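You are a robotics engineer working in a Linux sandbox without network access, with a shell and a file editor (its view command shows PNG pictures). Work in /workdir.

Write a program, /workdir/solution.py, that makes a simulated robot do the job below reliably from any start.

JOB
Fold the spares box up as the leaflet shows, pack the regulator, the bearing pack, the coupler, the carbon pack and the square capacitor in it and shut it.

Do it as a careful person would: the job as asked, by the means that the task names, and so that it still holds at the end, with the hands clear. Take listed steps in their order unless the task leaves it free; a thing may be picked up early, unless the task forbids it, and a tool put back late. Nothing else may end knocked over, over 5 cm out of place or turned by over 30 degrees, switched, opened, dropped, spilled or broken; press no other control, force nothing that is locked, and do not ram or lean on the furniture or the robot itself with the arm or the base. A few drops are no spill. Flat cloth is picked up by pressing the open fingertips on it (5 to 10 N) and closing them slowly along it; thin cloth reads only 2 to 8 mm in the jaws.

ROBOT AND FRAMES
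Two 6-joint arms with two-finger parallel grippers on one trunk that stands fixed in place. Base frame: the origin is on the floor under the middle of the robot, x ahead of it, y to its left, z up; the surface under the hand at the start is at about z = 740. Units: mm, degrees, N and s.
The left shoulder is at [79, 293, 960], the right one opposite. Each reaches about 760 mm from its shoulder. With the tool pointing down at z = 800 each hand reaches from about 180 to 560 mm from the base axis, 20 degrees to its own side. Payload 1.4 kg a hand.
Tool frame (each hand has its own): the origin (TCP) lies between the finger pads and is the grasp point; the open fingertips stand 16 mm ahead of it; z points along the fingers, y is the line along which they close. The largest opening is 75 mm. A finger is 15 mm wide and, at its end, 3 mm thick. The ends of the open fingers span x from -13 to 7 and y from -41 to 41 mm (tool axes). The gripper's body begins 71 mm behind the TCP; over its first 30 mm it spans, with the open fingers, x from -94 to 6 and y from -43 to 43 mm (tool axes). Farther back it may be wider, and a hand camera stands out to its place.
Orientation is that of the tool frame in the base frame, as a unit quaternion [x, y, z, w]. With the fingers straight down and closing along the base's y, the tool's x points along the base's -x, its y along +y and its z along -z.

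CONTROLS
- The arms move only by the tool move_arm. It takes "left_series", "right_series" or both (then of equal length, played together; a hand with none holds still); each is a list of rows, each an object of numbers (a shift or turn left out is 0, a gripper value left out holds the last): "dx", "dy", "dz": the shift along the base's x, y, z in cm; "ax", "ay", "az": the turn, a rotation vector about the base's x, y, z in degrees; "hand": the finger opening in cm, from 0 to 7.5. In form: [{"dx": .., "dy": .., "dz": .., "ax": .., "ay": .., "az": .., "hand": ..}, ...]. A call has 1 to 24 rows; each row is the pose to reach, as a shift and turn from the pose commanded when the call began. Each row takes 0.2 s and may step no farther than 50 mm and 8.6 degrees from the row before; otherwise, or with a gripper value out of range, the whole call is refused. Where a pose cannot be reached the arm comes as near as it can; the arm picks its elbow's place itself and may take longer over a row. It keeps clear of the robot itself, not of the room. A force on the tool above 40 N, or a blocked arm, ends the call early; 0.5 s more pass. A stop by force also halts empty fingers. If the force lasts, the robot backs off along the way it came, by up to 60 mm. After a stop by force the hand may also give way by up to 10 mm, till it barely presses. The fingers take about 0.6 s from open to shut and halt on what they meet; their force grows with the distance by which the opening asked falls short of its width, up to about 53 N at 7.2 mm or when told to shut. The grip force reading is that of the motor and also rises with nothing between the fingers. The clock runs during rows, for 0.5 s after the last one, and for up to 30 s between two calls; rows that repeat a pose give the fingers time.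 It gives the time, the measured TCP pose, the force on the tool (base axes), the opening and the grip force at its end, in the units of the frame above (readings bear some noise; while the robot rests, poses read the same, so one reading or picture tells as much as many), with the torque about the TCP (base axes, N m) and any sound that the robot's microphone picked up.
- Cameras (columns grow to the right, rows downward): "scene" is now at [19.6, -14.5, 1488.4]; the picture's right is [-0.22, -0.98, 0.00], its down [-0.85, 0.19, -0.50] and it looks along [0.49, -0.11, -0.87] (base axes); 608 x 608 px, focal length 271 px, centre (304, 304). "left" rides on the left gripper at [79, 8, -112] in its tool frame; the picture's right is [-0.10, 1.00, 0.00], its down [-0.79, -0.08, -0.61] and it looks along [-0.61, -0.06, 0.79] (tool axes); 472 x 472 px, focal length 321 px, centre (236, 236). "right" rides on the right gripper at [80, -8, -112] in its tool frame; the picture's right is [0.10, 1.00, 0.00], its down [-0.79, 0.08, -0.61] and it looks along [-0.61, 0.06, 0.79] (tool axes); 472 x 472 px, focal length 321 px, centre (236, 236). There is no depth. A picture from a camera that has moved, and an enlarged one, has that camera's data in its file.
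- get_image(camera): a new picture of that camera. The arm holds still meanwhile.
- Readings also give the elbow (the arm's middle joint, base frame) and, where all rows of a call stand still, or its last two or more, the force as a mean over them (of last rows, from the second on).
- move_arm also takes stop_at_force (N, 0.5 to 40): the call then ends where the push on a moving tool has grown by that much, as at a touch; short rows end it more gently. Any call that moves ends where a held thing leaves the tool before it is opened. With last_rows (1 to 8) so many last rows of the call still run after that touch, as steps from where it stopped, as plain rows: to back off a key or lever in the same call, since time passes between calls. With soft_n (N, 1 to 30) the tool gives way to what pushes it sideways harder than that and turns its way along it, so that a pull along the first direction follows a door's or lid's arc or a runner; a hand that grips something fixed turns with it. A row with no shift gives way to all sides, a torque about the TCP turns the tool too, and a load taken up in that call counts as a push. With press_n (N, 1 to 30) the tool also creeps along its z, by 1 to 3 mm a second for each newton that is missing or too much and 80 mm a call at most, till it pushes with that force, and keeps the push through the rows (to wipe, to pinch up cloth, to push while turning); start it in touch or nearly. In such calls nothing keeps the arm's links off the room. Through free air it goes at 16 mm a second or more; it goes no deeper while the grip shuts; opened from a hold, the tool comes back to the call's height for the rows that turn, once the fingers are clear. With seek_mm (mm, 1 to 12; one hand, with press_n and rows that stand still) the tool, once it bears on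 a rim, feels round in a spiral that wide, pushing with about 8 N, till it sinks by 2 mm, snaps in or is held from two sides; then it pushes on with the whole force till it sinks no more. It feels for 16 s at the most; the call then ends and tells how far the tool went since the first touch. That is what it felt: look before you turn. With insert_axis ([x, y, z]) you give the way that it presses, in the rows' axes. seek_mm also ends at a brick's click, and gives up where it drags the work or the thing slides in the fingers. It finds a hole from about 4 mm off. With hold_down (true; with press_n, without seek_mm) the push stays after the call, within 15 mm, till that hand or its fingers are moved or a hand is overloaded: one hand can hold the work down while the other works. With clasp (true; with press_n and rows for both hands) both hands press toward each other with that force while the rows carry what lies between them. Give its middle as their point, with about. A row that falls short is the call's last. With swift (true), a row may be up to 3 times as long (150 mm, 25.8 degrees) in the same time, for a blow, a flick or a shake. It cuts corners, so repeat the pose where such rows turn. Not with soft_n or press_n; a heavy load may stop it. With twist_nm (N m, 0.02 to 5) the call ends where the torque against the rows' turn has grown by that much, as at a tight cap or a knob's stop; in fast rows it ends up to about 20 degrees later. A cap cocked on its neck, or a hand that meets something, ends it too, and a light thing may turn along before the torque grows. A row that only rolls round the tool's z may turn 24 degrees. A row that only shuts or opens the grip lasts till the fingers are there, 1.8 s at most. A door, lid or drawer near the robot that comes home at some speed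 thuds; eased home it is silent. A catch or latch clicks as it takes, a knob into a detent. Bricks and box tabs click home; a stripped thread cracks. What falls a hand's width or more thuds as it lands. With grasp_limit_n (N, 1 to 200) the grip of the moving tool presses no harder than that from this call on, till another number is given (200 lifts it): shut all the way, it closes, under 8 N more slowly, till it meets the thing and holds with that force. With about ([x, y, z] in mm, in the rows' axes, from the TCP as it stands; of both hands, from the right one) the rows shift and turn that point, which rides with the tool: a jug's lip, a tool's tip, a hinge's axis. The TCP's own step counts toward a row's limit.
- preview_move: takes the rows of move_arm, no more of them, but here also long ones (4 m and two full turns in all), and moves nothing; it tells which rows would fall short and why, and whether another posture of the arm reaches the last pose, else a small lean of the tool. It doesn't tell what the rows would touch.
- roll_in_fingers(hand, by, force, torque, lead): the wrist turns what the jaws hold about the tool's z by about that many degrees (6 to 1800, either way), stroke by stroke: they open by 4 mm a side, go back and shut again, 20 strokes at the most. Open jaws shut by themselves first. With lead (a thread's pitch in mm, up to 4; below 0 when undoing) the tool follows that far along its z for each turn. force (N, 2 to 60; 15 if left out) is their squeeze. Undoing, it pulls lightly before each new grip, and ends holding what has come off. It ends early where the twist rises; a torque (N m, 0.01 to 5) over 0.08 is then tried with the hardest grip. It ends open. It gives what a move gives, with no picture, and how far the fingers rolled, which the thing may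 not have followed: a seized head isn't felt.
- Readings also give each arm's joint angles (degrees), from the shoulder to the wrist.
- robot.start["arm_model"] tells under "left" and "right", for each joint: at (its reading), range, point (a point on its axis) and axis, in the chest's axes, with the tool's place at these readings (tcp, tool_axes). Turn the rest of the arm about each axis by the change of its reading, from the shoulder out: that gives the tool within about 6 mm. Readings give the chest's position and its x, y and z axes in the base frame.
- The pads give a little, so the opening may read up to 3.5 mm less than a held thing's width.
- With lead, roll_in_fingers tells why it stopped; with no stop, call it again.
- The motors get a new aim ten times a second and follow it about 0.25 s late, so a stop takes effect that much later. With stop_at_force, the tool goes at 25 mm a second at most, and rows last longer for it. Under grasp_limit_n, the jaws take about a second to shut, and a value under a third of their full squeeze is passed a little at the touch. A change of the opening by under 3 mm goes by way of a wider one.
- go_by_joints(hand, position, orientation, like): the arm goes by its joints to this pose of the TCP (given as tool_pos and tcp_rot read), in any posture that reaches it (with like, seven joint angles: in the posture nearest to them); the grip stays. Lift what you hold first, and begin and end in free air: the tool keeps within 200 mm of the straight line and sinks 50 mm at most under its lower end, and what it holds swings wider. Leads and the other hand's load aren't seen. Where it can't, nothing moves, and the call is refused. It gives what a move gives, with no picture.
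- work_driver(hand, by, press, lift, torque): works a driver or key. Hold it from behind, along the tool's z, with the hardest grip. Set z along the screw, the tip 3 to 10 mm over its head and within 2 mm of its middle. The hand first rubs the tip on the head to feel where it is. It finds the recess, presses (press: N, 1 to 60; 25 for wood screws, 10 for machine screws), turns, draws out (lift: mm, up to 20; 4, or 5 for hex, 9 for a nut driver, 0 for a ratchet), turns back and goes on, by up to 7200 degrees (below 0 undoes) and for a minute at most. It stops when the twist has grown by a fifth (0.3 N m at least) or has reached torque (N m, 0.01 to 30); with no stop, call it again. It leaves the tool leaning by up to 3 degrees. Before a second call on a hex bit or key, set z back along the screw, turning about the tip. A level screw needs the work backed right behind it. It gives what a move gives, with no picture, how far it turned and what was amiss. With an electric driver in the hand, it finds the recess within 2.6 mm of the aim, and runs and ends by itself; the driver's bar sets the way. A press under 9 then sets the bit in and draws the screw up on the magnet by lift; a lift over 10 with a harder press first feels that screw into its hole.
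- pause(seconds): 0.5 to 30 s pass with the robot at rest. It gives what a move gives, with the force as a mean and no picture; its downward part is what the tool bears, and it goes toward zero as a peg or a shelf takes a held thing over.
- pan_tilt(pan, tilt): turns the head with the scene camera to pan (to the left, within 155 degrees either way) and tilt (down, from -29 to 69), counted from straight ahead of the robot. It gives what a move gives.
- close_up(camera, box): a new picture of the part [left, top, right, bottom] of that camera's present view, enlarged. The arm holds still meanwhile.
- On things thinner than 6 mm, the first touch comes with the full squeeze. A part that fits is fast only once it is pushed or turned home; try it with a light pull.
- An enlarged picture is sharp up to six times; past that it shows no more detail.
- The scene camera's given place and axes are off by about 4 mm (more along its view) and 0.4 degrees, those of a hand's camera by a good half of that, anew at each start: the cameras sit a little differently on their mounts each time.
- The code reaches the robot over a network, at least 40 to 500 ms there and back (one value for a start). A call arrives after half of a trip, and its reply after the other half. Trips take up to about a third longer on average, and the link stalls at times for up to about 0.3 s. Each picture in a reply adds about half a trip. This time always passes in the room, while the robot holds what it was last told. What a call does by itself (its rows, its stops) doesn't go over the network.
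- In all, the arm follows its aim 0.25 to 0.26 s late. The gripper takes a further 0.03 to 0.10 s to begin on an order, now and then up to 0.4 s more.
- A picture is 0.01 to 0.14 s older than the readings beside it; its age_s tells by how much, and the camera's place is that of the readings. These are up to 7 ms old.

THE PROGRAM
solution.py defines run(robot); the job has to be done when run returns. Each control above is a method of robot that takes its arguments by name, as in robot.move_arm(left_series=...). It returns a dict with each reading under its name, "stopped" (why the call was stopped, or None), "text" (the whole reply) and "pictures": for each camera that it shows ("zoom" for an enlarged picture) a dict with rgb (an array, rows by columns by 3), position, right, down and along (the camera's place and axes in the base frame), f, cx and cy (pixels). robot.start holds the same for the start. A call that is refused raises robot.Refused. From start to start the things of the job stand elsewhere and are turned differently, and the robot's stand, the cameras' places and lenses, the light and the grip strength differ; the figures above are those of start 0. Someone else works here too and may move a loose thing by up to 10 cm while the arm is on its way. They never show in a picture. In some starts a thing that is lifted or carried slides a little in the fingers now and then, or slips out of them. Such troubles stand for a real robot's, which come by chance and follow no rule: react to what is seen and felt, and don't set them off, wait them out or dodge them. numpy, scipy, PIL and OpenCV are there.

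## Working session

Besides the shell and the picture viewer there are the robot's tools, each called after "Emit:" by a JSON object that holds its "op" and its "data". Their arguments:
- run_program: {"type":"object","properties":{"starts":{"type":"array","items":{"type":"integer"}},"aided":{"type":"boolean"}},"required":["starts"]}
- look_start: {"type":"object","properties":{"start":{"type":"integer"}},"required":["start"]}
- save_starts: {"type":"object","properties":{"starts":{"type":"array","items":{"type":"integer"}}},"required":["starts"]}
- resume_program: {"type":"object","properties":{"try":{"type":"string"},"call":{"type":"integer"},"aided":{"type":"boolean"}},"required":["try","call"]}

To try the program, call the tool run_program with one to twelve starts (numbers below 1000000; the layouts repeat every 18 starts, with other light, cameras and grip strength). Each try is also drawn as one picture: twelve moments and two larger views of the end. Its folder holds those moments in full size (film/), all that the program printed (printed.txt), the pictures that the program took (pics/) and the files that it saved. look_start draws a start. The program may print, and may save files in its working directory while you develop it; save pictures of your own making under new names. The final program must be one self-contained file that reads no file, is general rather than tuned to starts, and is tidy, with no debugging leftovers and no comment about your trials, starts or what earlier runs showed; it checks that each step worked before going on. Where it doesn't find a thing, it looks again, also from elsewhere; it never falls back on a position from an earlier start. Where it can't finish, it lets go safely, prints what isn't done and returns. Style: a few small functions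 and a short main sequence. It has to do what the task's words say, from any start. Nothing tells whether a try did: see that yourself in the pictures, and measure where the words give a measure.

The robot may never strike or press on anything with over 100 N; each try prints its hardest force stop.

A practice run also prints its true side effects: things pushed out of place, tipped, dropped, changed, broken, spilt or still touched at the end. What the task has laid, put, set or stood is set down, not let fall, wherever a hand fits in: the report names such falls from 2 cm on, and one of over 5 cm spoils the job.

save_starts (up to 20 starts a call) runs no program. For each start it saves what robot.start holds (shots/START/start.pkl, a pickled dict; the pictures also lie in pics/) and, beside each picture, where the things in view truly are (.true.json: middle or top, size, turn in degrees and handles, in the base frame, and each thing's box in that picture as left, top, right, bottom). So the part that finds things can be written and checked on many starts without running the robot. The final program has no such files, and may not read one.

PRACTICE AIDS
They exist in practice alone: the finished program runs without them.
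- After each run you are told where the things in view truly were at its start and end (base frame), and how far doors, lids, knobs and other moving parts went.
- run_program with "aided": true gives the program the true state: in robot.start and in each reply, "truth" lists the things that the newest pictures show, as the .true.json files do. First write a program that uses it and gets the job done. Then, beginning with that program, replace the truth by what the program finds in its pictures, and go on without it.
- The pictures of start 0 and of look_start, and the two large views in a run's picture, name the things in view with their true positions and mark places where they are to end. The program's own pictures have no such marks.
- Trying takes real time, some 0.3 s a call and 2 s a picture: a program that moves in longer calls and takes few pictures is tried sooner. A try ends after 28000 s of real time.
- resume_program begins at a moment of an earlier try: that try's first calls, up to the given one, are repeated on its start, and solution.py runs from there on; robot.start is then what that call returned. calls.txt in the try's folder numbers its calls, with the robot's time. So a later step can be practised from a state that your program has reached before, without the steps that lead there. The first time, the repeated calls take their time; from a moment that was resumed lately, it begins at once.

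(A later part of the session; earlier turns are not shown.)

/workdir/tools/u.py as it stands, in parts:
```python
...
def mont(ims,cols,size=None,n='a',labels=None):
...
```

```bash
cd /workdir; cat src/fold.py src/push.py
```

```text
def stance(state, name, along, flip, skew):
    """For a hand at a panel's crease, its jaws closing across it, a maker of steps.

    A step puts a fingertip (1 the outer, -1 the inner, 0 between them) so far out from the crease and so far up.
    """
    parent, out, crease, outline = PANELS[name]
    R, t = panel_frames(state)[parent]
    axis = np.cross(out, Z)
    origin = t + (middle_of(name) + np.multiply.outer(along, axis) + np.multiply.outer(np.abs(skew), Z / 10)) @ R.T
    upright = rot(out, skew) @ rot(Z, flip) @ np.c_[-axis, out, -Z]
    plane = R @ np.c_[out, Z]

    def step(place, lean, width, finger=0, force=(0, 0), gap=None):
        place = place - polar(finger * (width if gap is None else gap) / 2, -lean)
        return Step(origin + place @ plane.T, R @ rot(axis, -lean) @ upright, width, plane @ force)
    return step


def polar(radius, degrees):
    return radius * rot(Z, degrees)[..., :2, 0]


def depth_of(name):
    _, out, crease, outline = PANELS[name]
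    return max(np.array(outline) @ out[:2]) - crease


def middle_of(name):
    """The point of a crease that lies across from the middle of the flap's far edge."""
    _, out, _, outline = PANELS[name]
    corners = np.c_[outline, np.zeros(len(outline))]
    return corners[corners @ out > max(corners @ out) - 1].mean(0) - out * depth_of(name)


def squeeze_shapes(depth, pin, bite, angles, most_lean):
    """Fold angle, lean and opening at which jaws pinned beside the crease hold the flap, as far as they can."""
    for angle in angles:
        face = polar(CARD / 2, angle - 90) + (pin, -CARD / 2)
        edge, tip = polar(depth, angle) + face, polar(depth - bite, angle) + face
        lean = heading(edge) - np.degrees(np.arcsin(min(1, bite / np.hypot(*edge))))
        lean = heading(tip) if angle - heading(tip) > 90 else lean
        if lean > most_lean or edge @ polar(1, lean) < 5:
            return
        yield angle, -lean, max(edge @ polar(1, lean), tip @ polar(1, lean))


def heading(v):
    return np.degrees(np.arctan2(v[..., 1], v[..., 0]))


STANCES = dict(along=(-50, -25, 0, 25, 50), flip=(0, 180), skew=(0, 6, -6, 13, -13, 20, -20))
PEELS = dict(STANCES, skew=(21, -21, 27, -27))
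PRESS = (0, -25)


def let_go(at, foot, lean):
    return [at(foot, lean / 2, 75, -1, (0, -8)), at((foot[0], 6), -8, 75, -1), at((foot[0], 65), -4, 75, -1)]


def shifted(steps, shift):
    return [step._replace(tip=step.tip + shift) for step in steps]


def touch_down(rig, side, land):
    """Land, once more where the jaws have missed their aim, and tell how far beside it they stand."""
    lead = np.zeros(3)
    for _ in range(4):
        rig.move(side, shifted(land[-2:], lead), 7)
        miss = (rig.tool(side).tip - land[-1].tip) * (1, 1, 0)
        lead -= 0.8 * miss
        print(f"miss {miss @ land[-1].axes[:, 1]:.1f}", end=" ")
        if abs(miss @ land[-1].axes[:, 1]) < 1.8:
            break
    return miss


def peel_path(state, side, name, depth, width=64, **how):
    """Clamp a flat flap between a pad's corner at its edge and a fingertip that pins the card, and tip it up."""
    at, foot = stance(state, name, **how), (depth + 3 - width, CARD / 2)
    return ([at((depth + 5, up), 6, 75, 1) for up in (55, 9, -CARD / 2)],
            [at(foot, lean, width - less, -1, PRESS, width) for lean, less in ((-3, 7), (-9, 14), (-15, 14), (-21, 14), (-27, 18), (-33, 18))],
            let_go(at, foot, -36))


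def peel(rig, name, depth, plan, lean=2.5):
    side, arm, path = plan.side, rig.arms[plan.side], partial(peel_path, name=name, depth=depth)
    shift = touch_down(rig, side, approach(rig, path, plan)[0])
    edge = partial(stance(rig.state, name, **plan.how), (depth + 5, -CARD / 2), finger=1, force=PRESS)
    while arm.grip < 9 and arm.opening > depth + 6:
        rig.move(side, shifted([edge(lean, arm.width), edge(lean, arm.width - 3.2)], shift), 8, rest=1)
        print(f"{lean:.1f}:{arm.opening:.0f}/{arm.grip:.0f}", end=" ")
        lean -= np.interp(arm.grip, (1, 3, 7), (1, 0.6, 0.4))
    _, roll, leave = path(rig.state, side, width=arm.opening, **plan.how)
    for step in roll:
        rig.move(side, shifted([step], shift), 5, grip=GRIP)
        tell(rig, f'g{arm.grip}', side)
    rig.move(side, shifted(leave, shift), 20)
GRIP=11


def roll_over(at, foot, depth, pin, bite, angles):
    shapes = list(squeeze_shapes(depth, pin, bite, np.linspace(*angles, 100), 40))
    shapes = [shapes[i] for i in np.linspace(0, len(shapes) - 1, 11).astype(int)]
    return shapes[0], [at(foot, lean, width - np.interp(angle + lean, (40, 70), (8, 2.5)), -1, (0, np.interp(angle, (30, 60), (-21, -13))), width)
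                       for angle, lean, width in shapes], let_go(at, foot, shapes[-1][1])


def squeeze_path(state, side, name, depth, angle, peak, **how):
    """Pin the card beside the crease with one fingertip and roll the flap over toward it with the other."""
    at, edge = stance(lying(state), name, **how), polar(depth, angle)
    pin = min(75 - 6 - edge[0], depth + 8, 34 if name == "wall top" else 99)
    bite = min(edge[1], depth - 0.6 * pin)
    foot, lean = (-pin, CARD / 2), 2 if bite == edge[1] else -4
    (_, start, gap), roll, leave = roll_over(at, foot, depth, pin, bite, (angle, peak))
    start = min(lean, start + 2)
    land = [at((-pin, up), lean, 75, -1) for up in (max(55, height_of(state, name) + 20), 12, CARD / 2)]
    catch = [at(foot, lean, 75, -1, (0, -8)), at(foot, start, 75, -1, (0, -10)), at(foot, start, gap - 6, -1, (0, roll[0].force[2]), gap)]
    return land, catch + roll, leave + [raised(leave[-1], 70 * ("lid" in name))]


def lying(state):
    return with_angles(state, {"front wall": 0, "back wall": 0, "lid": 0})


def height_of(state, name):
    return on_panels(state, RIM_PANEL, RIM_POINT)[RIM_PANEL == NAMES.index(name), 2].max() - TABLE


def snap_path(state, side, name, depth, peak, **how):
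    """Catch a straight flap by its edge while the panel that bears it stands off the table, and press that down."""
    parent, out, crease, outline = PANELS[name]
    at, (R, t), (S, s) = stance(lying(state), name, **how), panel_frames(state)[parent], panel_frames(state)["floor"]
    pin = min(26, 73 - depth)
    spot = middle_of(name) - out * pin + Z * CARD / 2
    x, height = ((R @ spot + t - s) @ S - middle_of(name)) @ np.c_[out, Z]
    z = min(0.85 * height, 27)
    lean = np.degrees(np.arcsin(z / 78))
    gap, bite = polar(depth + pin, lean + heading(out @ R.T @ S @ np.c_[out, Z]) * z / height)
    bite = min(bite, 0.72 * depth)
    (_, _, end), roll, leave = roll_over(at, (x, CARD / 2), depth, pin - 4, bite, (np.degrees(np.arcsin(bite / depth)), peak))
    land = [at((x, up), lean, 75, -1) for up in (height_of(state, name) + 55, z + 10, z)]
    catch = [at((x, z), lean, gap - 3, -1), at((x, z / 2), lean / 2, (gap + end) / 2 - 5, -1, (0, -5)),
             at((x, CARD / 2), 0, end - 8, -1, (0, -16), end)]
    return land, catch + roll, leave


def grab_path(state, side, name, peak, **how):
    """Take a flap that stands clear of the table between the pads and turn it up."""
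    at = stance(lying(state), name, **how)
    land = [at((5, up), 40, 66, -1) for up in (130, 75, 46)]
    bend = [at((5, 4 + polar(width, 40)[1]), 40, width, -1) for width in (45, 28, 21, 14, 7)]
    bend += [at(polar(9, angle), 90 - angle, 0) for angle in np.linspace(50, peak, 4)]
    return land, bend, [at((6, 35), 25, 0), at((2, 45), 25, 60, -1), at((2, 130), 15, 60, -1)]


GRABS = dict(along=(-15, 15), flip=(0, 180), skew=(0, 15, -15, 30, -30, 45, -45))


def grab(rig, name, peak=85):
    path = partial(grab_path, name=name, peak=peak)
    plan = arrange(rig, path, GRABS, ["lid", name])
    land, bend, leave = approach(rig, path, plan)
    rig.move(plan.side, land, 10)
    for part in (bend[:2], bend[2:3], bend[3:4], bend[4:5], bend[5:6], bend[6:]):
        rig.move(plan.side, part, 8, grip=30, rest=1)
        tell(rig, f'g{rig.arms[plan.side].grip}', plan.side)
    rig.move(plan.side, leave, 15)


DOWN = np.diag([-1.0, 1, -1])
SHUT_FINGERS = np.array([(x, y * (2.5 + up / 7), -up) for up in np.arange(0, 50, 4.0)
                         for x in (6, -6 - 0.9 * up) for y in (1, -1)])


def leaning(side, point, lean, sway=0):
    """The turn that makes hanging fingers at a point lean away from the shoulder and sway across that."""
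    way = heading(point - BASE[side])
    return rot(Z, way) @ rot(Y, -lean) @ rot(X, sway) @ rot(Z, -way)


def with_angles(state, angles):
    state = state.copy()
    state[[ANGLE[name] for name in angles]] = list(angles.values())
    return state


def hold_path(state, side, x, y, roll, lean, sway):
    """Shut fingers come down on the floor of the box."""
    R, t = panel_frames(state)["floor"]
    spot = t + np.stack([x, y, x * 0 + CARD / 2], -1) @ R.T
    hold = Step(spot, leaning(side, spot, lean, sway) @ rot(Z, heading(spot - BASE[side]) + roll) @ DOWN, 0, -18 * Z)
    return [raised(hold, 75), raised(hold, 10), hold],


HOLDS = dict(x=(-50, 0, 50), y=(-110, -50, 0, 55, 150), roll=(-80, 0, 80), lean=(0, 15, 30, 42), sway=(-20, 0, 20))


def plan_with_hold(rig, maker, choices, touches, holds=HOLDS, state=None):
    """The easiest plan for one hand that leaves the other room to hold the box down."""
    state = rig.state if state is None else state
    pairs = []
    for work in plans(rig, maker, choices, touches, state=state)[:6]:
        centres, radii = swept(work.side, sum(maker(state, work.side, **work.how)[:2], []))
        beside = centres, radii + 25
        pairs.append((work, plans(rig, hold_path, holds, (), [other(work.side)], beside, state)[0]))
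        if pairs[-1][1].score > min(8, work.score):
            break
    return max(pairs, key=lambda pair: min(plan.score for plan in pair))


@contextmanager
def held_down(rig, hold):
    above, near, down = hold_path(rig.state, hold.side, **hold.how)[0]
    park(rig, other(hold.side))
    travel(rig, hold.side, above)
    rig.move(hold.side, [near, down._replace(force=-3 * Z)], 12)
    rig.move(hold.side, [down._replace(tip=rig.tool(hold.side).tip)], 12)
    yield
    rig.move(hold.side, [raised(down, 0), above], 15)


def ear_path(state, side, name, peak, first, last, lean, sway):
    """Shut fingers come down behind an ear and push it round its crease, low down and tips first."""
    _, out, crease, outline = PANELS[name]
    path = []
    for angle in np.linspace(state[ANGLE[name]] - 22, peak, 9):
        R, t = panel_frames(with_angles(state, {name: angle}))[name]
        spot, push = t + R @ (out * (crease + 44) + (103 * np.sign(outline[0][0]), 0, -CARD / 2)), R[:, 2]
        axes = leaning(side, spot, lean, sway) @ rot(Z, heading(-push) + first + (last - first) * max(0, angle) / peak) @ DOWN
        ahead = np.degrees(np.arcsin(axes[..., :2, 2] @ push[:2]))
        axes = rot(np.cross(push, Z), np.maximum(0, np.interp(angle, (35, 90), (14, -25)) - ahead)) @ axes
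        corners = SHUT_FINGERS @ np.swapaxes(axes, -1, -2)
        leading = np.where(corners[..., 2] < 34, corners @ R @ (Z - 0.5 * out), -99).argmax(-1)
        lead = np.einsum("...ij,...j->...i", axes, SHUT_FINGERS[leading])
        force = push * np.interp(angle - state[ANGLE[name]], (0, 15), (0, 1.2))
        path.append(Step((spot - lead) * (1, 1, 0) + (TABLE + 13) * Z, axes, 0, force))
    off = path[-1]._replace(tip=path[-1].tip + (18 * R @ out - 12 * push) * (1, 1, 0))
    return [raised(path[0], 60)], path, [raised(off, 0), raised(off, 60)]


EAR_PUSHES = dict(first=(-80, -30, 30, 80), last=(-110, -55, 0, 55, 110), lean=(-28, -14, 0, 12, 24), sway=(-22, 0, 22))


def fold_ear(rig, name, peak=155, holds=HOLDS):
    path = partial(ear_path, name=name, peak=peak)
    work, hold = plan_with_hold(rig, path, EAR_PUSHES, (name, PANELS[name][0]), holds)
    show(work, hold)
    with held_down(rig, hold):
        _, push, leave = approach(rig, path, work)
        rig.move(work.side, push, 10, rest=12)
        tell(rig, name, work.side)
        rig.move(work.side, leave, 20)
```

```bash
cd /workdir; cat src/swing.py src/lid.py src/pack.py; cat src/dev.py src/e0.py src/e.py src/e_roll.py src/e_shut.py
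```

```text
def pinch_path(state, side, name, moves, **how):
    """Pinch a standing wall, carry it through some moves (each a turn and a shift), and let go at the last."""
    at, out = stance(state, name, **how), polar(40, state[ANGLE[name]])[0]
    down = [at((out, 80), 0, 45), at((out, 18), 0, 45), at((out / 2, 18), 0, 22), at((0, 18), 0, 0)]

    def carried(step, R, t):
        return step._replace(tip=step.tip @ R.T + t, axes=R @ step.axes)
    up = [at((0, 18), 0, 0), at((2, 18), 0, 40), at((2, 80), 0, 40)]
    return down, [carried(down[-1], *move) for move in moves], [carried(step, *moves[-1]) for step in up]


def tipping(state, name, angle):
    """The move of the tray that folds a crease to this angle while its flap stays on the table."""
    (R, t), (S, s) = (panel_frames(with_angles(state, {name: a}))[name] for a in (0, angle))
    return R @ S.T, t - R @ S.T @ s


PINCHES = dict(along=(-55, -25, 0, 25, 55), flip=(0, 180), skew=(0, 10, -10, 20, -20, 30, -30))


def sliding(state, place):
    """The moves that take the box step by step to another place."""
    R, t = panel_frames(state)["floor"]
    frames = [panel_frames(between)["floor"] for between in np.linspace(state, np.r_[place, state[3:]], 7)]
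    return [(S @ R.T, s - S @ R.T @ t + up * Z) for (S, s), up in zip(frames + frames[-1:], [6] * 7 + [0])]


def plan_slide(rig, place):
    """The easiest way to take the box by a standing wall to a place, or else part of the way."""
    found = []
    for share in (1, 0.55, 0.3):
        stop = rig.state[PLACE] + share * (place - rig.state[PLACE])
        for wall in ("left side", "right side"):
            if rig.state[ANGLE[wall]] > 55:
                path = partial(pinch_path, name=wall, moves=sliding(rig.state, stop))
                found.append((plans(rig, path, PINCHES, NAMES)[0], path, stop))
        best = max(found, key=lambda way: way[0].score)
        if best[0].score > 0:
            break
    return best


def slide(rig, place):
    for _ in range(5):
        plan, path, stop = plan_slide(rig, place)
        show(plan)
        park(rig, other(plan.side))
        for steps in approach(rig, path, plan):
            rig.move(plan.side, steps, 12, grip=30, rest=2)
        rig.state[PLACE] = stop
        rig.doubt(PLACE, [6, 6, 3])
        check(rig)
        if np.linalg.norm((rig.state[PLACE] - place) * (1, 1, 2.5)) < 16:
            return


def box_room(rig, state):
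    """The least room that the box has to the things about it and before it would tip off the table."""
    spots = on_panels(state, RIM_PANEL[::5], RIM_POINT[::5])
    centres, radii = rig.room.things()
    return min(rig.room.distance(spots).min() - 15, to_block(spots, *PLATE).min() - 20,
               (cdist(spots, centres) - radii).min() - 10, rig.room.inside_edge(spots.mean(0)) - 55,
               rig.room.inside_edge(panel_frames(state)["floor"][1]) - 20)


PLACES = np.array(list(product(range(280, 541, 30), range(-300, 301, 35), range(90, 286, 12))), float)


def make_way(rig, score, enough=3, good=9):
    """Slide the box to the nearest place at which a step is easy, unless it is easy enough where it is."""
    best, here = score(rig.state), rig.state[PLACE]
    if best >= enough:
        return
    goal, least = here, min(0, box_room(rig, rig.state) - 3)
    for place in PLACES[np.argsort(np.linalg.norm((PLACES - here) * (1, 1, 2), axis=1))]:
        states = np.linspace(np.r_[place, rig.state[3:]], rig.state, 6)
        if box_room(rig, states[0]) > 0 and all(box_room(rig, state) > least for state in states[1:-1]):
            best, goal = max((best, goal), (score(states[0]), place), key=lambda pair: pair[0])
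            if best >= good:
                break
    print('way', goal, round(best))
    if goal is not here:
        slide(rig, goal)


def arrange(rig, path, choices, touches):
    """Put the box where a path is easy, take the other hand away, and give the plan."""
    make_way(rig, lambda state: plans(rig, path, choices, touches, state=state)[0].score)
    plan = plans(rig, path, choices, touches)[0]
    show(plan)
    park(rig, other(plan.side))
    return plan


def plan_bow(rig, name, peak, state):
    """The easiest way to take the tray by a side and tip it onto a flat flap."""
    moves = [tipping(state, name, peak * share) for share in np.sin(np.linspace(0, np.pi, 9))]
    far = on_panels(state, RIM_PANEL, RIM_POINT)[RIM_POINT @ PANELS[name][1] < -150][::3]
    card = far @ moves[4][0].T + moves[4][1], -15 if name == "front wall" else -50
    found = []
    for wall in ("left side", "right side"):
        path = partial(pinch_path, name=wall, moves=moves)
        for plan in plans(rig, path, PINCHES, NAMES, state=state):
            room = ease(rig, plan.side, path(state, plan.side, **plan.how)[1][4:5], card)
            found.append((plan._replace(score=min(plan.score, room)), path))
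    return max(found, key=lambda way: way[0].score)


def bow(rig, name, peak):
    plan, path = plan_bow(rig, name, peak, rig.state)
    show(plan)
    park(rig, other(plan.side))
    down, tip, up = approach(rig, path, plan)
    rig.move(plan.side, down, 12, rest=3)
    rig.move(plan.side, [step._replace(force=-4 * Z) for step in tip[:5]], 10, rest=25)
    tell(rig, 'tipped', plan.side); cheat_tell(rig)
    rig.move(plan.side, tip[5:] + up, 14)


def raise_path(state, side, **how):
    """A leaning finger goes under the front wall and raises it."""
    at, start = partial(stance(state, "front wall", **how), finger=1), state[ANGLE["front wall"]]
    top = state[ANGLE["wall top"]] + state[ANGLE["inner wall"]]
    rise = []
    for angle in np.linspace(start, 86, 6):
        corner = polar(50, angle)
        up = max(5, corner[1] * 0.66)
        ends = [corner * min(1, up / corner[1]), corner, corner + polar(54, angle + top)]
        rise.append((max(x - (z - up) * np.tan(np.radians(LEAN)) for x, z in ends) + 2, up))
    clear = max(50, (polar(50, start) + polar(54, start + top))[0]) + 12
    return ([at((clear + 10, 80), LEAN, 75)], [at(place, LEAN, 75) for place in [(clear, 8)] + rise],
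            [at(place, LEAN, 75) for place in ((45, 35), (85, 60), (90, 100))])


def roll_path(state, side, **how):
    """One finger raises the front wall, the other turns the inner wall down behind it, and the jaws press it home."""
    at, (above, rise, _) = partial(stance(state, "front wall", **how), finger=1), raise_path(state, side, **how)
    rise += [at((4, 34), LEAN, 48), at((4, 34), 34, 48), at((4, 33), 22, 46)]
    over = [at((3, 28), 15, 44), at((3, 22), 11, 42), at((3, 16), 7, 34), at((2, 14), 2, 27)]
    home = [at((x, 16), lean, width, force=(0, -5), gap=max(width, 10))
            for x, lean, width in ((8, -10, 29), (8, -10, 22), (8, -10, 16), (8, -10, 10), (8, -10, 0), (2, 0, 0), (6, -7, 0))]
    return above, rise, over, home, [at((12, 14), 0, 36), at((12, 110), 0, 36)]


LEAN = 48
ROLLS = dict(along=(-10, 10), flip=(0, 180), skew=(0, 12, -12, 24, -24))
FLOOR_HOLDS = dict(HOLDS, y=(-10, 15))


def roll_front(rig):
    work, hold = plan_with_hold(rig, roll_path, ROLLS, NAMES, FLOOR_HOLDS)
    show(work, hold)
    with held_down(rig, hold):
        _, rise, over, home, leave = approach(rig, roll_path, work)
        force = rig.guide(work.side, rise, most=14)
    rig.guide(work.side, [step._replace(force=force) for step in over], most=16)
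    rig.move(work.side, home, 8, rest=5)
    tell(rig, f'home g{rig.arms[work.side].grip}', work.side)
    cheat_tell(rig)
    rig.move(work.side, leave, 15)


def clamp_path(state, side, **how):
    """Take the tray by its double front wall, lean out of the lid's way with loose jaws, and leave."""
    at = stance(state, "front wall", **how)
    return ([at((-3, 90), 0, 40), at((-3, 31), 0, 40), at((-3, 31), 0, 0)],
            [at((2, 32), 0, 28, 1), at((3, 38), 16, 40, 1), at((4, 40), 32, 45, 1)],
            [at((10, 52), 32, 45, 1), at((70, 75), 25, 45, 1), at((85, 155), 0, 45, 1)])


def on_lid(wall, lid, far):
    return polar(48, wall) + polar(far, wall + lid)


def lid_path(state, side, **how):
    """Shut fingers come from behind the lid's edge, raise the back wall by it, and bring the lid over."""
    at, walls = stance(state, "back wall", **how), np.linspace(state[ANGLE["back wall"]], 90, 6)

    def behind(wall, lid, gap=3):
        lean, short = np.interp(wall, (35, 75), (42, 26)), np.interp(lid, (10, 43), (32, 78))
        face = max(wall + lid, 98 - lean)
        tip = on_lid(wall, lid, 153) - polar(short, face) + polar(gap, face - 90)
        return at(tip, lean, 0, force=polar(1.7, face + 90))
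    start = behind(walls[0], -2, 14)
    return ([drawn_back(start, 110), drawn_back(start, 0)],
            [behind(*angles) for angles in [*zip(walls, np.linspace(0, 10, 6)), (90, 20)]],
            [behind(90, 32), behind(90, 43)], [behind(90, 51), behind(90, 58)])


def backing_path(state, side, lean, **how):
    """Shut fingers stand on the table behind the box."""
    at = stance(state, "back wall", **how)
    return ([at((-30, 115), 26, 0), at((30, 85), lean, 0), at((26, 10), lean, 0)],
            [at((10, 6), lean, 0), at((10, -1), lean, 0, force=(0, -17))], [at((18, 6), lean, 0), at((30, 90), lean, 0)])


def tuck_path(state, side, **how):
    """One open finger keeps the lid down, the other presses the lid flap in, and together they take it into the box."""
    at = partial(stance(state, "front wall", **how), finger=-1)
    spot = lambda lid, far: polar(far, 90 - lid) + (-163, 50)
    return ([at((-66, 155), 0, 75), at(spot(65, 107), -2, 75, force=(0, -1))],
            [at(spot(66, 96), -3, 70, force=(-1.5, -1)), at(spot(66, 86), -3, 62, force=(-3.5, -1))],
            [at(spot(73, 86), 2, 62, force=(-3.5, -1)), at(spot(80, 86), 7, 62, force=(-3.5, -2))],
            [at(spot(81, 86), 7, 75, force=(0, -2)), at(spot(86, 86), 0, 75, force=(0, -6)), at(spot(92, 86), -5, 75, force=(0, -10))],
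            [at(spot(88, 86), -5, 75), at((-82, 130), 0, 75)])


LID_PUSHES = dict(along=(-40, 0, 40), flip=(0, 180), skew=(0, 15, -15, 30, -30))
CLAMPS = dict(along=(-60, 0, 60), flip=(0, 180), skew=(0, 15, -15, 30, -30, 40, -40))


# The parts in their order: length, width and height, and their places in the box.
SIZES = {"regulator": (44, 44, 32), "bearing pack": (40, 40, 18), "coupler": (40, 40, 21),
         "carbon pack": (50, 28, 20), "square capacitor": (38, 20, 34)}
BERTHS = dict(zip(SIZES, [(-46, 38), (-48, -34), (4, 0), (46, -36), (49, 40)]))
Part = namedtuple("Part", "centre yaw size")


def reach_path(state, side, part, lean, spare, turn):
    """Open jaws come down on both sides of a part."""
    axes = rot(Z, part.yaw + turn) @ rot(Y, -lean) @ DOWN
    tip = part.centre + 9 * axes[..., 2] * (1, 1, 0) + (max(7, part.size[2] - 20) - part.size[2] / 2) * Z
    low = Step(tip + np.multiply.outer(np.abs(lean) / 12, Z), axes, max(part.size[:2]) + spare)
    return [raised(low, 85), raised(low, 40), low],


LEANS = (-15, 0, 12, 22, 30, 37, 43, 48, 52)
TURNS = np.add.outer((0, 90, 180, 270), (0, -8, 8)).ravel()


def plan_carry(rig, name, goals):
    """The easiest way to take a part up and to set it down nearly level at one of some places."""
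    found, part = [], rig.room.parts.pop(name)
    turns = dict(turn=range(0, 360, 20) if name == "coupler" else TURNS)
    for side, lean in product(HANDS, LEANS):
        take = partial(reach_path, part=part, lean=lean, spare=25)
        pick = plans(rig, take, turns, sides=[side])[0]
        for goal, tilt in product(goals if pick.score > -15 else [], (0, 10, 20)):
            put = partial(reach_path, part=part._replace(centre=goal + part.size[2] / 2 * Z, yaw=rig.state[2]), lean=lean - tilt, spare=0)
            place = plans(rig, put, dict(turn=TURNS), sides=[side])[0]
            found.append((min(pick.score, place.score, 8) - tilt / 5 - abs(lean - 15) / 8, take, pick, put, place))
    rig.room.parts[name] = part
    return max(found, key=lambda way: way[0])


def carry(rig, name, goals):
    score, take, pick, put, place = plan_carry(rig, name, goals)
    print(name, round(score), take.keywords['lean'], put.keywords['lean'], end=' '); show(pick, place)
    side, arm = pick.side, rig.arms[pick.side]
    rig.room.parts.pop(name)
    park(rig, other(side))
    down, = approach(rig, take, pick)
    rig.move(side, down, 12)
    rig.move(side, [down[-1]._replace(width=0)], grip=25, rest=14)
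    f0=arm.force[2]
    rig.move(side, [down[0]._replace(width=0)], 20, grip=25)
    width = arm.opening
    down, = put(rig.state, side, **place.how)
    travel(rig, side, down[0]._replace(width=0))
    rig.move(side, [step._replace(width=0) for step in down], 10, grip=25)
    tell(rig, f'w{width}', side)
    rig.move(side, [step._replace(width=width + 10) for step in down[:1:-1] * 3 + down[::-1]], 12)
    rig.room.parts[name] = put.keywords["part"]


# ---- development only
import pickle, json, copy
np.set_printoptions(precision=1, suppress=True, linewidth=200)
class Spy:
    def __init__(s, robot, n=0): s.r=robot; s.n=n; s.start=robot.start; s.Refused=robot.Refused; s.T={}; s.log=open('log.jsonl','w'); s.marks=open('marks.pkl','wb'); s.note(robot.start)
    def note(s, r):
        s.fresh={t['name']:t for t in r.get('truth',[])}; s.T.update(s.fresh); s.last=r
    def __getattr__(s, name):
        def f(**k):
            s.n+=1; r=getattr(s.r,name)(**k)
            if name!='preview_move':
                s.note(r); [print('  SOUND',s.n,k,v) for k,v in r.items() if 'sound' in k or 'hear' in k]; d={a:v for a,v in r.items() if a!='pictures'}; d.update(n=s.n,call=name)
                if 'rig' in s.__dict__: d['arms']={h:{a:getattr(x,a) for a in('goal','load','told','way','friction')} for h,x in s.rig.arms.items()}; d['state']=s.rig.state
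                s.log.write(json.dumps(d,default=lambda a:a.tolist())+'\n'); s.log.flush()
            return r
        return f
def short(n): return ''.join(w[0] for w in n.split())
def true_state(rig):
    T=rig.robot.fresh; s=rig.state.copy()
    if 'spares box' in T: b=T['spares box']; s[:3]=*b['centre'][:2],s[2]+(b['yaw']-s[2]+180)%360-180
    for n,i in ANGLE.items():
        if 'spares box '+n in T: s[i]=T['spares box '+n]['now']
    return s
def cheat(rig):
    scene_view(rig,on_panels(true_state(rig),RIM_PANEL,RIM_POINT)); rig.state=true_state(rig)
    rig.spread[:17]=0; rig.spread[:,:17]=0; rig.doubt(list(range(17)),[.5,.5,.4]+[.2 if 'spares box '+n in rig.robot.fresh else 3 for n in NAMES[1:]])
SEEN={}
def tell(rig,tag='',side=None):
    T=rig.robot.fresh; b=T.get('spares box',{}); x=''
    if side: a=rig.arms[side]; B=rot(Z,-rig.state[2]); I=lambda v:np.round(v).astype(int); x=f"w{a.opening:.0f} F{I(-B@a.force)} at{I(B@(rig.tool(side).tip-[*rig.state[:2],TABLE]))} dp{I(B@(forward(side,a.q)[0]-forward(side,a.goal)[0]))}"
    print(f"[{rig.robot.n}] {tag} {x} box {[int(v) for v in b.get('centre',[])[:2]+[b.get('yaw',0)]]}{' tilt%d'%b['tilt'] if b.get('tilt') else ''} "+' '.join(f"{short(n[11:])}={t['now']:.0f}" for n,t in sorted(T.items()) if abs(t.get('now',0)-SEEN.get(n,0))>.9)); SEEN.update({n:t['now'] for n,t in T.items() if abs(t.get('now',0)-SEEN.get(n,0))>.9})
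def mark(rig):
    d={k:v for k,v in rig.__dict__.items() if k not in('robot','arms','overview','room')}
    pickle.dump((rig.robot.n,d,{h:a.__dict__ for h,a in rig.arms.items()},rig.overview.__dict__),rig.robot.marks); rig.robot.marks.flush()
def begin(robot,saved=None):
    rig=Rig.__new__(Rig)
    if saved:
        import glob
        f=open(glob.glob('/workdir/runs/%s*/marks.pkl'%saved[0])[0],'rb'); M={}
        try:
            while 1: m=pickle.load(f); M[m[0]]=m[1:]
        except EOFError: pass
        d,arms,ov=M[saved[1]]; rig.__dict__.update(d); rig.robot=Spy(robot,saved[1]); rig.arms={}
        for h in arms: rig.arms[h]=Arm.__new__(Arm); rig.arms[h].__dict__.update(arms[h]); rig.arms[h].friction=FRICTION.copy() if rig.arms[h].friction.ndim==1 else rig.arms[h].friction; rig.arms[h].grip=0
        rig.overview=View.__new__(View); rig.overview.__dict__.update(ov)
    else:
        rig.__init__(Spy(robot)); rig.overview=View(rig,'scene',robot.start['pictures']['scene'])
    rig.robot.rig=rig
    return rig
_move=Rig.move
def _m(s,*a,**k):
    mark(s); r=_move(s,*a,**k); mark(s); return r
Rig.move=_m
class Room:
    def __init__(s,wall,a,b): r=2**-.5; s.U=np.array([r,r,0]); s.V=np.array([r,-r,0]); s.wall=wall; s.a=a[0]*s.V+a[1]*s.U+TABLE*Z; s.e=unit(b[0]*s.V+b[1]*s.U+TABLE*Z-s.a); s.up=unit(np.cross(s.e,Z)*.5+Z*.87); s.R=np.c_[s.e,s.up,np.cross(s.e,s.up)]
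    edge=230; items=np.array([[669,-109,750],[592,174,745],[712,-67,745],[570,69,745],[629,18,750]],float)
    parts=None
    def things(s):
        if s.parts is None: return s.items,np.full(len(s.items),30)
        return np.array([p.centre for p in s.parts.values()]),np.array([np.hypot(*p.size[:2])/2-4 for p in s.parts.values()])
    def inside_edge(s,p): return p@s.V-s.edge
    def distance(s,p): return np.minimum(s.wall-p@s.U,to_block((p-s.a)@s.R,(0,0,0),(420,300,0)))
def show(*ps): print(' | '.join(f"{p.side} {p.score:.0f} "+' '.join(f'{k}={v:.0f}' for k,v in p.how.items() if isinstance(v,float)) for p in ps))
def cheat_tell(rig): scene_view(rig,on_panels(true_state(rig),RIM_PANEL,RIM_POINT)); tell(rig,'   ')
def check(rig): cheat(rig); tell(rig)

def true_parts(rig):
    rig.robot.get_image(camera='scene'); T=rig.robot.T
    rig.room.parts={n:Part(np.array(T[n]['centre'],float),T[n]['yaw'],SIZES[n]) for n in SIZES if n in T}

def fold(rig,name,goal,sides=HANDS,wait=10,D=None,along=STANCES['along'],n=6):
    D=D or depth_of(name); ang=lambda:rig.state[ANGLE[name]]+(rig.state[ANGLE['inner wall']] if name=='wall top' else 0)
    family=[m for m in NAMES if name in (m,PANELS[m][0],PANELS.get(PANELS[m][0],[0])[0])]+[PANELS[name][0]]
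    for k in range(n):
        if ang()>goal-5: break
        flat=ang()<=3.5 and 'side' in name
        path=partial(peel_path,name=name,depth=D) if flat else partial(squeeze_path,name=name,depth=D,angle=max(0,ang()),peak=min(175,(goal+14)/.7))
        if ang()<15 and 'side' not in name: path=partial(snap_path,name=name,depth=D,peak=min(175,(goal+14)/.7))
        p=arrange(rig,path,dict(PEELS if ang()<15 and 'side' in name else STANCES,along=along),NAMES if 'lid' in name else family); h=p.side
        if flat: peel(rig,name,D,p)
        else:
            land,roll,leave=approach(rig,path,p); shift=touch_down(rig,h,land)
            for part in ([roll[:1],roll[1:3],roll[3:7],roll[7:]] if ang()<15 else [roll]):
                rig.move(h,shifted(part,shift),8,grip=15 if ang()<20 else 25); tell(rig,f'cmdw {part[-1].width:.0f} g{rig.arms[h].grip:.0f}',h)
            if ang()>20 or 'side' not in name: rig.robot.pause(seconds=wait)
            rig.move(h,shifted(leave,shift),20)
        cheat(rig); tell(rig,'    ')
def run(robot):
    rig=begin(robot,('068',548)); rig.room=Room(625,(615,-35),(690,380))
    try:
        f,g,h,i,j=tuck_path(rig.state,'left',along=-40.,flip=0.,skew=-15.)
        k,k2,l=backing_path(rig.state,'right',along=-40.,flip=180.,skew=0.,lean=16.)
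        for s in g+h+i: rig.move('left',[s],6,rest=1); tell(rig,'tuck','left'); rig.robot.get_image(camera='left'); tell(rig)
        cheat_tell(rig); rig.robot.pause(seconds=10)
        rig.move('right',l,12); rig.move('left',j,12); rig.robot.get_image(camera='left'); check(rig)
        park(rig,'left'); park(rig,'right')
        for k in range(2): rig.robot.pause(seconds=20); check(rig)
    except Trouble as e: print(e)
def run(robot):
    rig=begin(robot,('044',205)); rig.room=Room(625,(615,-35),(690,380))
    try:
        cheat(rig); tell(rig)
        roll_front(rig); cheat(rig); tell(rig)
    except Trouble as e: print(e)
def run(robot):
    rig=begin(robot,('061',464)); rig.room=Room(625,(615,-35),(690,380))
    try:
        check(rig); fold(rig,'lid flap',72,n=1,along=(-15,15)); slide(rig,np.array([450,-65,168.])); park(rig,'left')
        for n in list(SIZES)[1:]:
            true_parts(rig); R,t=panel_frames(rig.state)['floor']
            carry(rig,n,[t+R@(*BERTHS[n],CARD/2)])
        park(rig,'left'); park(rig,'right'); true_parts(rig); check(rig); shut(rig)
    except Trouble as e: print(e)
def shut(rig):
        work=plans(rig,lid_path,LID_PUSHES,NAMES,['right'])[0]; P=lid_path(rig.state,'right',**work.how)
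        c,r=swept('right',P[1]); hold=plans(rig,clamp_path,CLAMPS,NAMES,['left'],(c,r+5))[0]
        c,r=swept('right',P[3][-1:]); tuck=plans(rig,tuck_path,LID_PUSHES,NAMES,['left'])[0]
        c,r=swept('left',sum(tuck_path(rig.state,'left',**tuck.how)[:4],[])); back=plans(rig,lambda *a,**k:backing_path(*a,**k)[1:2],dict(LID_PUSHES,lean=(8,16,24)),NAMES,['right'],(c,r+15))[0]
        show(work,hold,tuck,back)
        take,stop,drop=approach(rig,clamp_path,hold); rig.move('left',take,12,grip=25,rest=6); tell(rig,'held','left')
        a,b,b2,c=approach(rig,lid_path,work); rig.move('right',a,15)
        rig.move('right',b,10); tell(rig,'up','right')
        rig.move('left',stop,8); tell(rig,'stop','left'); rig.move('right',b2,8); cheat_tell(rig)
        rig.move('left',drop[:2],12); cheat_tell(rig)
        rig.move('right',c,8); tell(rig,'down','right'); rig.move('left',drop[2:],20); check(rig)
        f,g,h,i,j=tuck_path(rig.state,'left',**tuck.how); rig.move('left',f[:1],15); rig.robot.get_image(camera='left')
        rig.move('left',f[1:],8); tell(rig,'over','left'); cheat_tell(rig)
        k,k2,l=backing_path(rig.state,'right',**back.how); rig.move('right',k+k2,12); tell(rig,'back','right'); cheat_tell(rig)
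        for s in g+h+i: rig.move('left',[s],6,rest=1); tell(rig,'tuck','left'); rig.robot.get_image(camera='left'); tell(rig)
        cheat_tell(rig); rig.robot.pause(seconds=10)
        rig.move('right',l,12); rig.move('left',j,12); rig.robot.get_image(camera='left'); check(rig)
        for k in range(2): rig.robot.pause(seconds=20); check(rig)
```

View /workdir/start0/pics/000_scene.png

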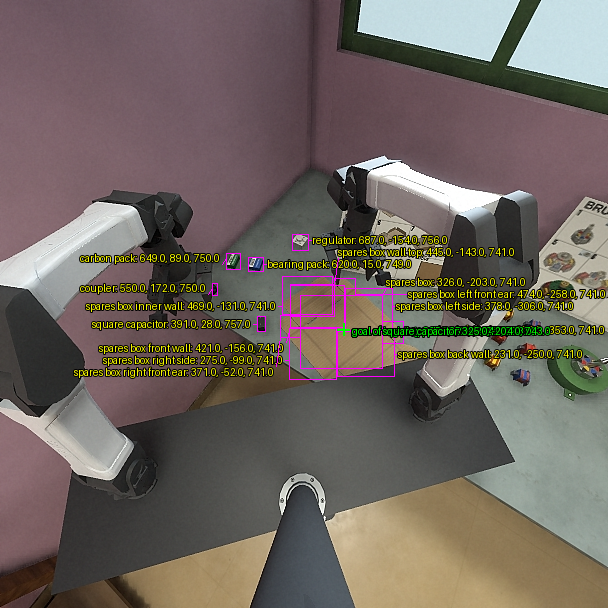

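```bash
cd /workdir; cat tools/u.py tools/v.py tools/l.py tools/top2.py tools/off.py tools/end.py tools/flatfit.py; ls shots shots/0 shots/0/pics; ls runs | tail -3; ls runs/069*; cat shots/0/pics/*scene*.true.json | head -c 5000
```

```text
import numpy as np, json, cv2, glob
from PIL import Image
np.set_printoptions(precision=1,suppress=True,linewidth=180)
def load(f):
    f=f[:-4] if f.endswith('.png') else f
    p={k:(np.array(v) if isinstance(v,list) else v) for k,v in json.load(open(f+'.json')).items()}
    p['rgb']=np.array(Image.open(f+'.png').convert('RGB')); return p
def proj(p,X):
    d=np.asarray(X,float)-p['position']; z=d@p['along']
    return np.stack([p['cx']+p['f']*(d@p['right'])/z,p['cy']+p['f']*(d@p['down'])/z],-1)
def ray(p,u,v): return p['along']+p['right']*(u-p['cx'])/p['f']+p['down']*(v-p['cy'])/p['f']
def onz(p,u,v,z):
    r=ray(p,u,v); return p['position']+r*(z-p['position'][2])/r[2]
def rect(p,o,ex,ey,xr,yr,s):
    xs=np.arange(xr[0],xr[1],1/s); ys=np.arange(yr[1],yr[0],-1/s)
    X=np.asarray(o,float)+xs[None,:,None]*np.asarray(ex)+ys[:,None,None]*np.asarray(ey)
    uv=(proj(p,X)-0.5).astype(np.float32)
    uv[(X-p['position'])@p['along']<=0]=-1
    return cv2.remap(p['rgb'],uv[...,0],uv[...,1],cv2.INTER_CUBIC)
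def grid(im,xr,yr,s,st):
    for x in range(int(np.ceil(xr[0]/st))*st,xr[1],st):
        u=int((x-xr[0])*s); cv2.line(im,(u,0),(u,10),(255,255,0)); cv2.putText(im,str(x),(u-10,22),0,0.35,(255,255,0))
        for y in range(int(np.ceil(yr[0]/st))*st,yr[1],st): cv2.circle(im,(u,int((yr[1]-y)*s)),1,(255,255,255),-1)
    for y in range(int(np.ceil(yr[0]/st))*st,yr[1],st):
        v=int((yr[1]-y)*s); cv2.line(im,(0,v),(10,v),(255,255,0)); cv2.putText(im,str(y),(12,v+4),0,0.35,(255,255,0))
    return im
def save(im,n='a'): Image.fromarray(im).save(f'/workdir/view/{n}.png')
def mont(ims,cols,size=None,n='a',labels=None):
    ims=[np.array(Image.open(i).convert('RGB')) if isinstance(i,str) else i for i in ims]
    if size: ims=[cv2.resize(i,(size,int(size*i.shape[0]/i.shape[1])),interpolation=cv2.INTER_AREA) for i in ims]
    h=max(i.shape[0] for i in ims); w=max(i.shape[1] for i in ims)
    W=np.zeros((h*((len(ims)+cols-1)//cols),w*cols,3),np.uint8)
    for k,i in enumerate(ims):
        W[h*(k//cols):h*(k//cols)+i.shape[0],w*(k%cols):w*(k%cols)+i.shape[1]]=i
        if labels: cv2.putText(W,str(labels[k]),(w*(k%cols)+4,h*(k//cols)+16),0,0.5,(255,255,0),1)
    save(W,n)
import sys; sys.path.insert(0,'/workdir/tools')
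from u import *
import os
# usage: v.py run pattern cols size [first] [last]
a=sys.argv[1:]; run=sorted(glob.glob(f'/workdir/runs/{a[0]}*'))[-1] if a[0]!='-' else sorted(glob.glob('/workdir/runs/*'))[-1]
fs=[f for f in sorted(glob.glob(f'{run}/pics/*.png')) if any(k in os.path.basename(f) for k in a[1].split(',')) and '000_' not in f]
fs=fs[int(a[4]) if len(a)>4 else 0:int(a[5]) if len(a)>5 else None]
mont(fs,int(a[2]),int(a[3]),labels=[os.path.basename(f)[:-4] for f in fs])
import sys,json,glob,numpy as np
a=sys.argv[1:]; run=glob.glob(f'/workdir/runs/{a[0]}*')[0]
for l in open(run+'/log.jsonl'):
    d=json.loads(l)
    if int(a[1])<=d['n']<=int(a[2]):
        print(d['n'],d['call'],d.get('clock'),*[[int(v) for v in d[h+k]] for h in a[3:] for k in('_tool_pos','_ft_force') if h+k in d],' '.join(''.join(w[0] for w in t['name'][11:].split())+f"={t['now']:.1f}" for t in sorted(d.get('truth',[]),key=lambda t:t['name']) if abs(t.get('now',0))>1.5))
import sys; sys.path.insert(0,'tools')
from u import *
H=[(0,-182),(87,-182),(89,-130),(93,-130),(94,-138),(128,-138),(138,-118),(140,-78),(140,78),(138,114),(128,134),(88,134),(110,150),(128,180),(128,261),(87,276),(83,283),(72,323),(0,323)]
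OUT=np.array(H+[(-x,y) for x,y in H[::-1]],float)
ims=[]; r=2**-.5; U=np.array([r,r,0]); V=np.array([r,-r,0])
for s in range(18):
    p=load(f'shots/{s}/pics/000_scene')
    sc=0.36
    im=rect(p,[0,0,740],-U,V,(-700,550),(100,750),sc)
    P=lambda x,y:(int((700-(x+y)*r)*sc),int((750-(x-y)*r)*sc))
    T={}
    for c in ('scene','left','right'):
        for t in json.load(open(f'shots/{s}/pics/000_{c}.true.json'))['things']: T[t['name']]=t
    b=T['spares box']; a=np.radians(b['yaw']); R=np.array([[np.cos(a),-np.sin(a)],[np.sin(a),np.cos(a)]])
    cv2.polylines(im,[np.array([P(*q) for q in OUT@R.T+b['centre'][:2]])],True,(255,255,0))
    for y in (300,-300): cv2.circle(im,P(60,y),4,(255,0,0),-1)
    for n,t in T.items():
        if 'spares' not in n: cv2.circle(im,P(*t['centre'][:2]),9,(0,255,255),1)
    for u in range(-400,700,200): cv2.putText(im,str(u),(int((700-u)*sc)-10,230),0,.35,(255,255,255))
    ims.append(im)
mont(ims,3,labels=list(range(18)))
# offline rig from a mark:  from off import *; rig=load('027',141)
import runpy,glob,pickle,time
exec(open('/workdir/solution.py').read())
def load(run,n):
    class R: start={'truth':[]}; Refused=Exception
    import os; os.chdir('/tmp'); rig=begin(R,(run,n)); rig.room=Room(625,(615,-35),(690,380)); return rig
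import sys; sys.path.insert(0,'/workdir/tools')
from u import *
rows=[]
for r in sys.argv[1:]:
    im=np.array(Image.open(glob.glob(f'/workdir/runs/{r}*/film.png')[0]).convert('RGB'))[600:]
    rows+=[im[:,120:520],im[:,760:1160]]
mont(rows,min(4,len(rows)))
import sys; sys.path.insert(0,'/workdir/tools')
from u import *
from scipy.spatial.transform import Rotation as Rot
from scipy.optimize import least_squares
from scipy.ndimage import map_coordinates
HALF=[(32,-183),(35,-186),(66,-186),(69,-183),(86,-183),(89.3,-130),(95.3,-130),(95.5,-138.7),(128.5,-138.7),(138,-118),(138,-78.2),(139.8,-78.2),(139.8,78.2),(138,78.2),(138,114),(128,134),(95,134),(95,129.6),(88,129.6),(88,136),(95,138),(102.5,143),(110,150.5),(119,163.5),(127.4,180),(127.4,261.5),(88,277.5),(88,283),(83,283),(71,324)]
OUT=np.array(HALF+[(-x,y) for x,y in HALF[::-1]])
SL=[np.array([(32,-78.2),(32,-73),(68.5,-73),(68.5,-78.2)]),np.array([(-68.5,-78.2),(-68.5,-73),(-32,-73),(-32,-78.2)])]
def samples(polys,st=4):
    P=[];N=[]
    for o in polys:
        for a,b in zip(o,np.roll(o,-1,0)):
            L=np.linalg.norm(b-a)
            if L<4.5: continue
            n=max(1,int(L/st)); t=(b-a)/L
            for k in range(n): P.append(a+(b-a)*(k+.5)/n); N.append([t[1],-t[0]])
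    return np.array(P),np.array(N)
P2,N2=samples([OUT]+SL)
def moved(p,x):
    R=Rot.from_rotvec(np.radians(x[3:])).as_matrix(); q=dict(p)
    c=p.get('pivot',p['position'])
    q['position']=R@(p['position']-c)+c+x[:3]
    for k in('right','down','along'): q[k]=R@p[k]
    return q
def fit(p,c,yaw,x0=None,ranges=(40,30,20,10,6,4,3)):
    a=np.radians(yaw); R=np.array([[np.cos(a),-np.sin(a)],[np.sin(a),np.cos(a)]])
    X=np.c_[P2@R.T+c[:2],np.full(len(P2),742.9)]; N=np.c_[N2@R.T,np.zeros(len(P2))]
    X[((p['position']-X)*N).sum(1)>0,2]=740.5
    im=cv2.GaussianBlur(p['rgb'].astype(np.float32),(0,0),0.8); S=im.sum(2)+20
    k=(im[...,0]-im[...,2])/S
    dark=cv2.dilate(cv2.morphologyEx((S<190).astype(np.uint8),cv2.MORPH_OPEN,np.ones((7,7))),np.ones((9,9)))
    x=np.zeros(6) if x0 is None else x0
    for rg in ranges:
        q=moved(p,x); uv=proj(q,X); t=proj(q,X+np.cross([0,0,1],N))-uv; n=np.c_[t[:,1],-t[:,0]]; n/=np.linalg.norm(n,axis=1)[:,None]
        n*=np.sign(((proj(q,X+N)-uv)*n).sum(1))[:,None]
        s=np.arange(-rg,rg+.1,.5); G=uv[:,None]+s[None,:,None]*n[:,None]-.5
        v=map_coordinates(k,[G[...,1],G[...,0]],order=1,cval=np.nan)
        bad=map_coordinates(dark,[G[...,1],G[...,0]],order=0,cval=1)>0
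        v[bad]=np.nan
        g=np.nan_to_num(v[:,:-4]-v[:,4:]); j=g.argmax(1); ok=(g.max(1)>0.03)&((X-q['position'])@q['along']>20)
        tg=uv+s[j+2][:,None]*n
        f=lambda x:np.r_[((proj(moved(p,x),X[ok])-tg[ok])*n[ok]).sum(1),x*np.array([.05,.05,.05,.05,.05,.05])*max(1,rg/3)]
        r=least_squares(f,x,loss='cauchy',f_scale=max(.7,rg/6)); x=r.x
    vis=p['rgb'].copy()
    for u,o in zip(proj(moved(p,x),X),ok):
        if np.abs(u).max()<2000: cv2.circle(vis,(int(u[0]),int(u[1])),1,(0,255,0) if o else (255,0,0),-1)
    sd=np.sqrt(np.diag(np.linalg.inv(r.jac.T@r.jac)))
    return x,ok.sum(),np.median(np.abs(r.fun)),vis,sd
if __name__=='__main__':
    run=sys.argv[1]; L={d['n']:d for d in map(json.loads,open(run+'/log.jsonl'))}; ims=[]
    for f in sorted(glob.glob(run+'/pics/*[t].png')):
        n=int(f.split('/')[-1][:3]); h=f.split('_')[-1][:-4]
        if n==0: continue
        p=load(f); d=L[max(k for k in L if k<=n and 'left_tool_pos' in L[k])]; p['pivot']=np.array(d[h+'_tool_pos'])
        b=[t for k in sorted(L) if k<=n+1 for t in L[k].get('truth',[]) if t['name']=='spares box'][-1]
        x,m,e,vis,sd=fit(p,np.array(b['centre']),b['yaw']); ims.append(vis)
        R=Rot.from_quat(d[h+'_tcp_rot']).as_matrix()
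        print(n,h,x,'tool',R.T@x[:3],R.T@x[3:],m,round(e,2),'sd',sd[:3],np.delete(d[h+'_joint angles'],2).round())
    mont(ims,6,300)
shots:
0
1
10
11
12
13
14
15
16
17
2
3
4
5
6
7
8
9

shots/0:
pics
start.pkl

shots/0/pics:
000_left.json
000_left.png
000_left.true.json
000_right.json
000_right.png
000_right.true.json
000_scene.json
000_scene.png
000_scene.true.json
067_start12
068_start12
069_start12
calls.txt
film
film.png
log.jsonl
marks.pkl
pics
printed.txt
solution.py
{"time_s": 0.0, "things": [{"name": "spares box", "centre": [326.0, -203.0, 741.0], "size": [183.0, 163.0, 3.0], "yaw": 116.0, "tilt": 0, "foot_top_z": [740.0, 743.0], "box": [300, 295, 382, 368]}, {"name": "regulator", "centre": [687.0, -154.0, 756.0], "size": [44.0, 44.0, 32.0], "yaw": 138.0, "tilt": 0, "foot_top_z": [740.0, 772.0], "box": [292, 234, 308, 250]}, {"name": "spares box inside", "top": [325.0, -204.0, 743.0], "size": [156.0, 126.0], "yaw": 116.0}, {"name": "bearing pack", "centre": [620.0, 15.0, 749.0], "size": [40.0, 40.0, 18.0], "yaw": 155.0, "tilt": 0, "foot_top_z": [740.0, 758.0], "box": [248, 257, 263, 271]}, {"name": "coupler", "centre": [550.0, 172.0, 750.0], "size": [40.0, 40.0, 21.0], "yaw": -149.0, "tilt": 0, "foot_top_z": [740.0, 761.0], "box": [212, 283, 217, 295]}, {"name": "carbon pack", "centre": [649.0, 89.0, 750.0], "size": [50.0, 28.0, 20.0], "yaw": 154.0, "tilt": 0, "foot_top_z": [740.0, 760.0], "box": [226, 253, 240, 269]}, {"name": "square capacitor", "centre": [391.0, 28.0, 757.0], "size": [38.0, 20.0, 34.0], "yaw": -9.0, "tilt": 0, "foot_top_z": [740.0, 774.0], "box": [257, 316, 265, 331]}, {"name": "spares box front wall", "centre": [421.0, -156.0, 741.0], "moves": "turns", "axis": [0.45, -0.89, 0.0], "pivot": [399.0, -166.0, 741.0], "now": -0.0, "shut_open": [90.0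, 0.0], "box": [290, 285, 344, 327]}, {"name": "spares box left side", "centre": [378.0, -306.0, 741.0], "moves": "turns", "axis": [-0.89, -0.45, 0.0], "pivot": [367.0, -285.0, 741.0], "now": 0.0, "shut_open": [90.0, 0.0], "box": [345, 288, 392, 330]}, {"name": "spares box wall top", "centre": [445.0, -143.0, 741.0], "moves": "turns", "axis": [0.45, -0.89, 0.0], "pivot": [442.0, -145.0, 741.0], "now": -0.0, "shut_open": [90.0, 0.0], "box": [290, 284, 334, 316]}, {"name": "spares box left front ear", "centre": [474.0, -258.0, 741.0], "handles": [[490.0, -239.0, 741.0]], "moves": "turns", "axis": [0.45, -0.89, 0.0], "pivot": [448.0, -272.0, 741.0], "now": -0.0, "shut_open": [90.0, 0.0], "box": [334, 278, 355, 295]}, {"name": "spares box back wall", "centre": [231.0, -250.0, 741.0], "moves": "turns", "axis": [-0.45, 0.89, 0.0], "pivot": [253.0, -239.0, 741.0], "now": -0.0, "shut_open": [90.0, 0.0], "box": [337, 331, 394, 376]}, {"name": "spares box inner wall", "centre": [469.0, -131.0, 741.0], "handles": [[483.0, -124.0, 741.0]], "moves": "turns", "axis": [0.45, -0.89, 0.0], "pivot": [448.0, -142.0, 741.0], "now": 0.0, "shut_open": [90.0, 0.0], "box": [282, 276, 332, 314]}, {"name": "spares box right side", "centre": [275.0, -99.0, 741.0], "moves": "turns", "axis": [0.89, 0.45, 0.0], "pivot": [285.0, -121.0, 741.0], "now": 0.0, "shut_open": [90.0, 0.0], "box": [289, 328, 336, 379]}, {"name": "spares box left back ear", "centre": [283.0, -353.0, 741.0], "handles": [[261.0, -354.0, 741.0]], "moves": "turns", "axis": [-0.45, 0.89, 0.0], "pivot": [308.0, -342.0, 741.0], "now": 0.0, "shut_open": [90.0, 0.0], "box": [382, 321, 403, 343]}, {"name": "spares box right front ear", "centre": [371.0, -52.0, 741.0], "handles": [[393.0, -45.0, 741.0]], "moves": "turns", "axis": [0.45, -0.89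, 0.0], "pivot": [344.0, -64.0, 741.0], "now": -0.0, "shut_open": [90.0, 0.0], "box": [280, 315, 300, 337]}]}
```

```bash
cd /workdir; python3 tools/top2.py; cp view/a.png view/b.png; python3 -c "
import sys; sys.path.insert(0,'tools')
from u import *
mont([f'shots/{s}/pics/000_scene.png' for s in range(18)],6,330,labels=list(range(18)))
"
```

```text
(no output)
```

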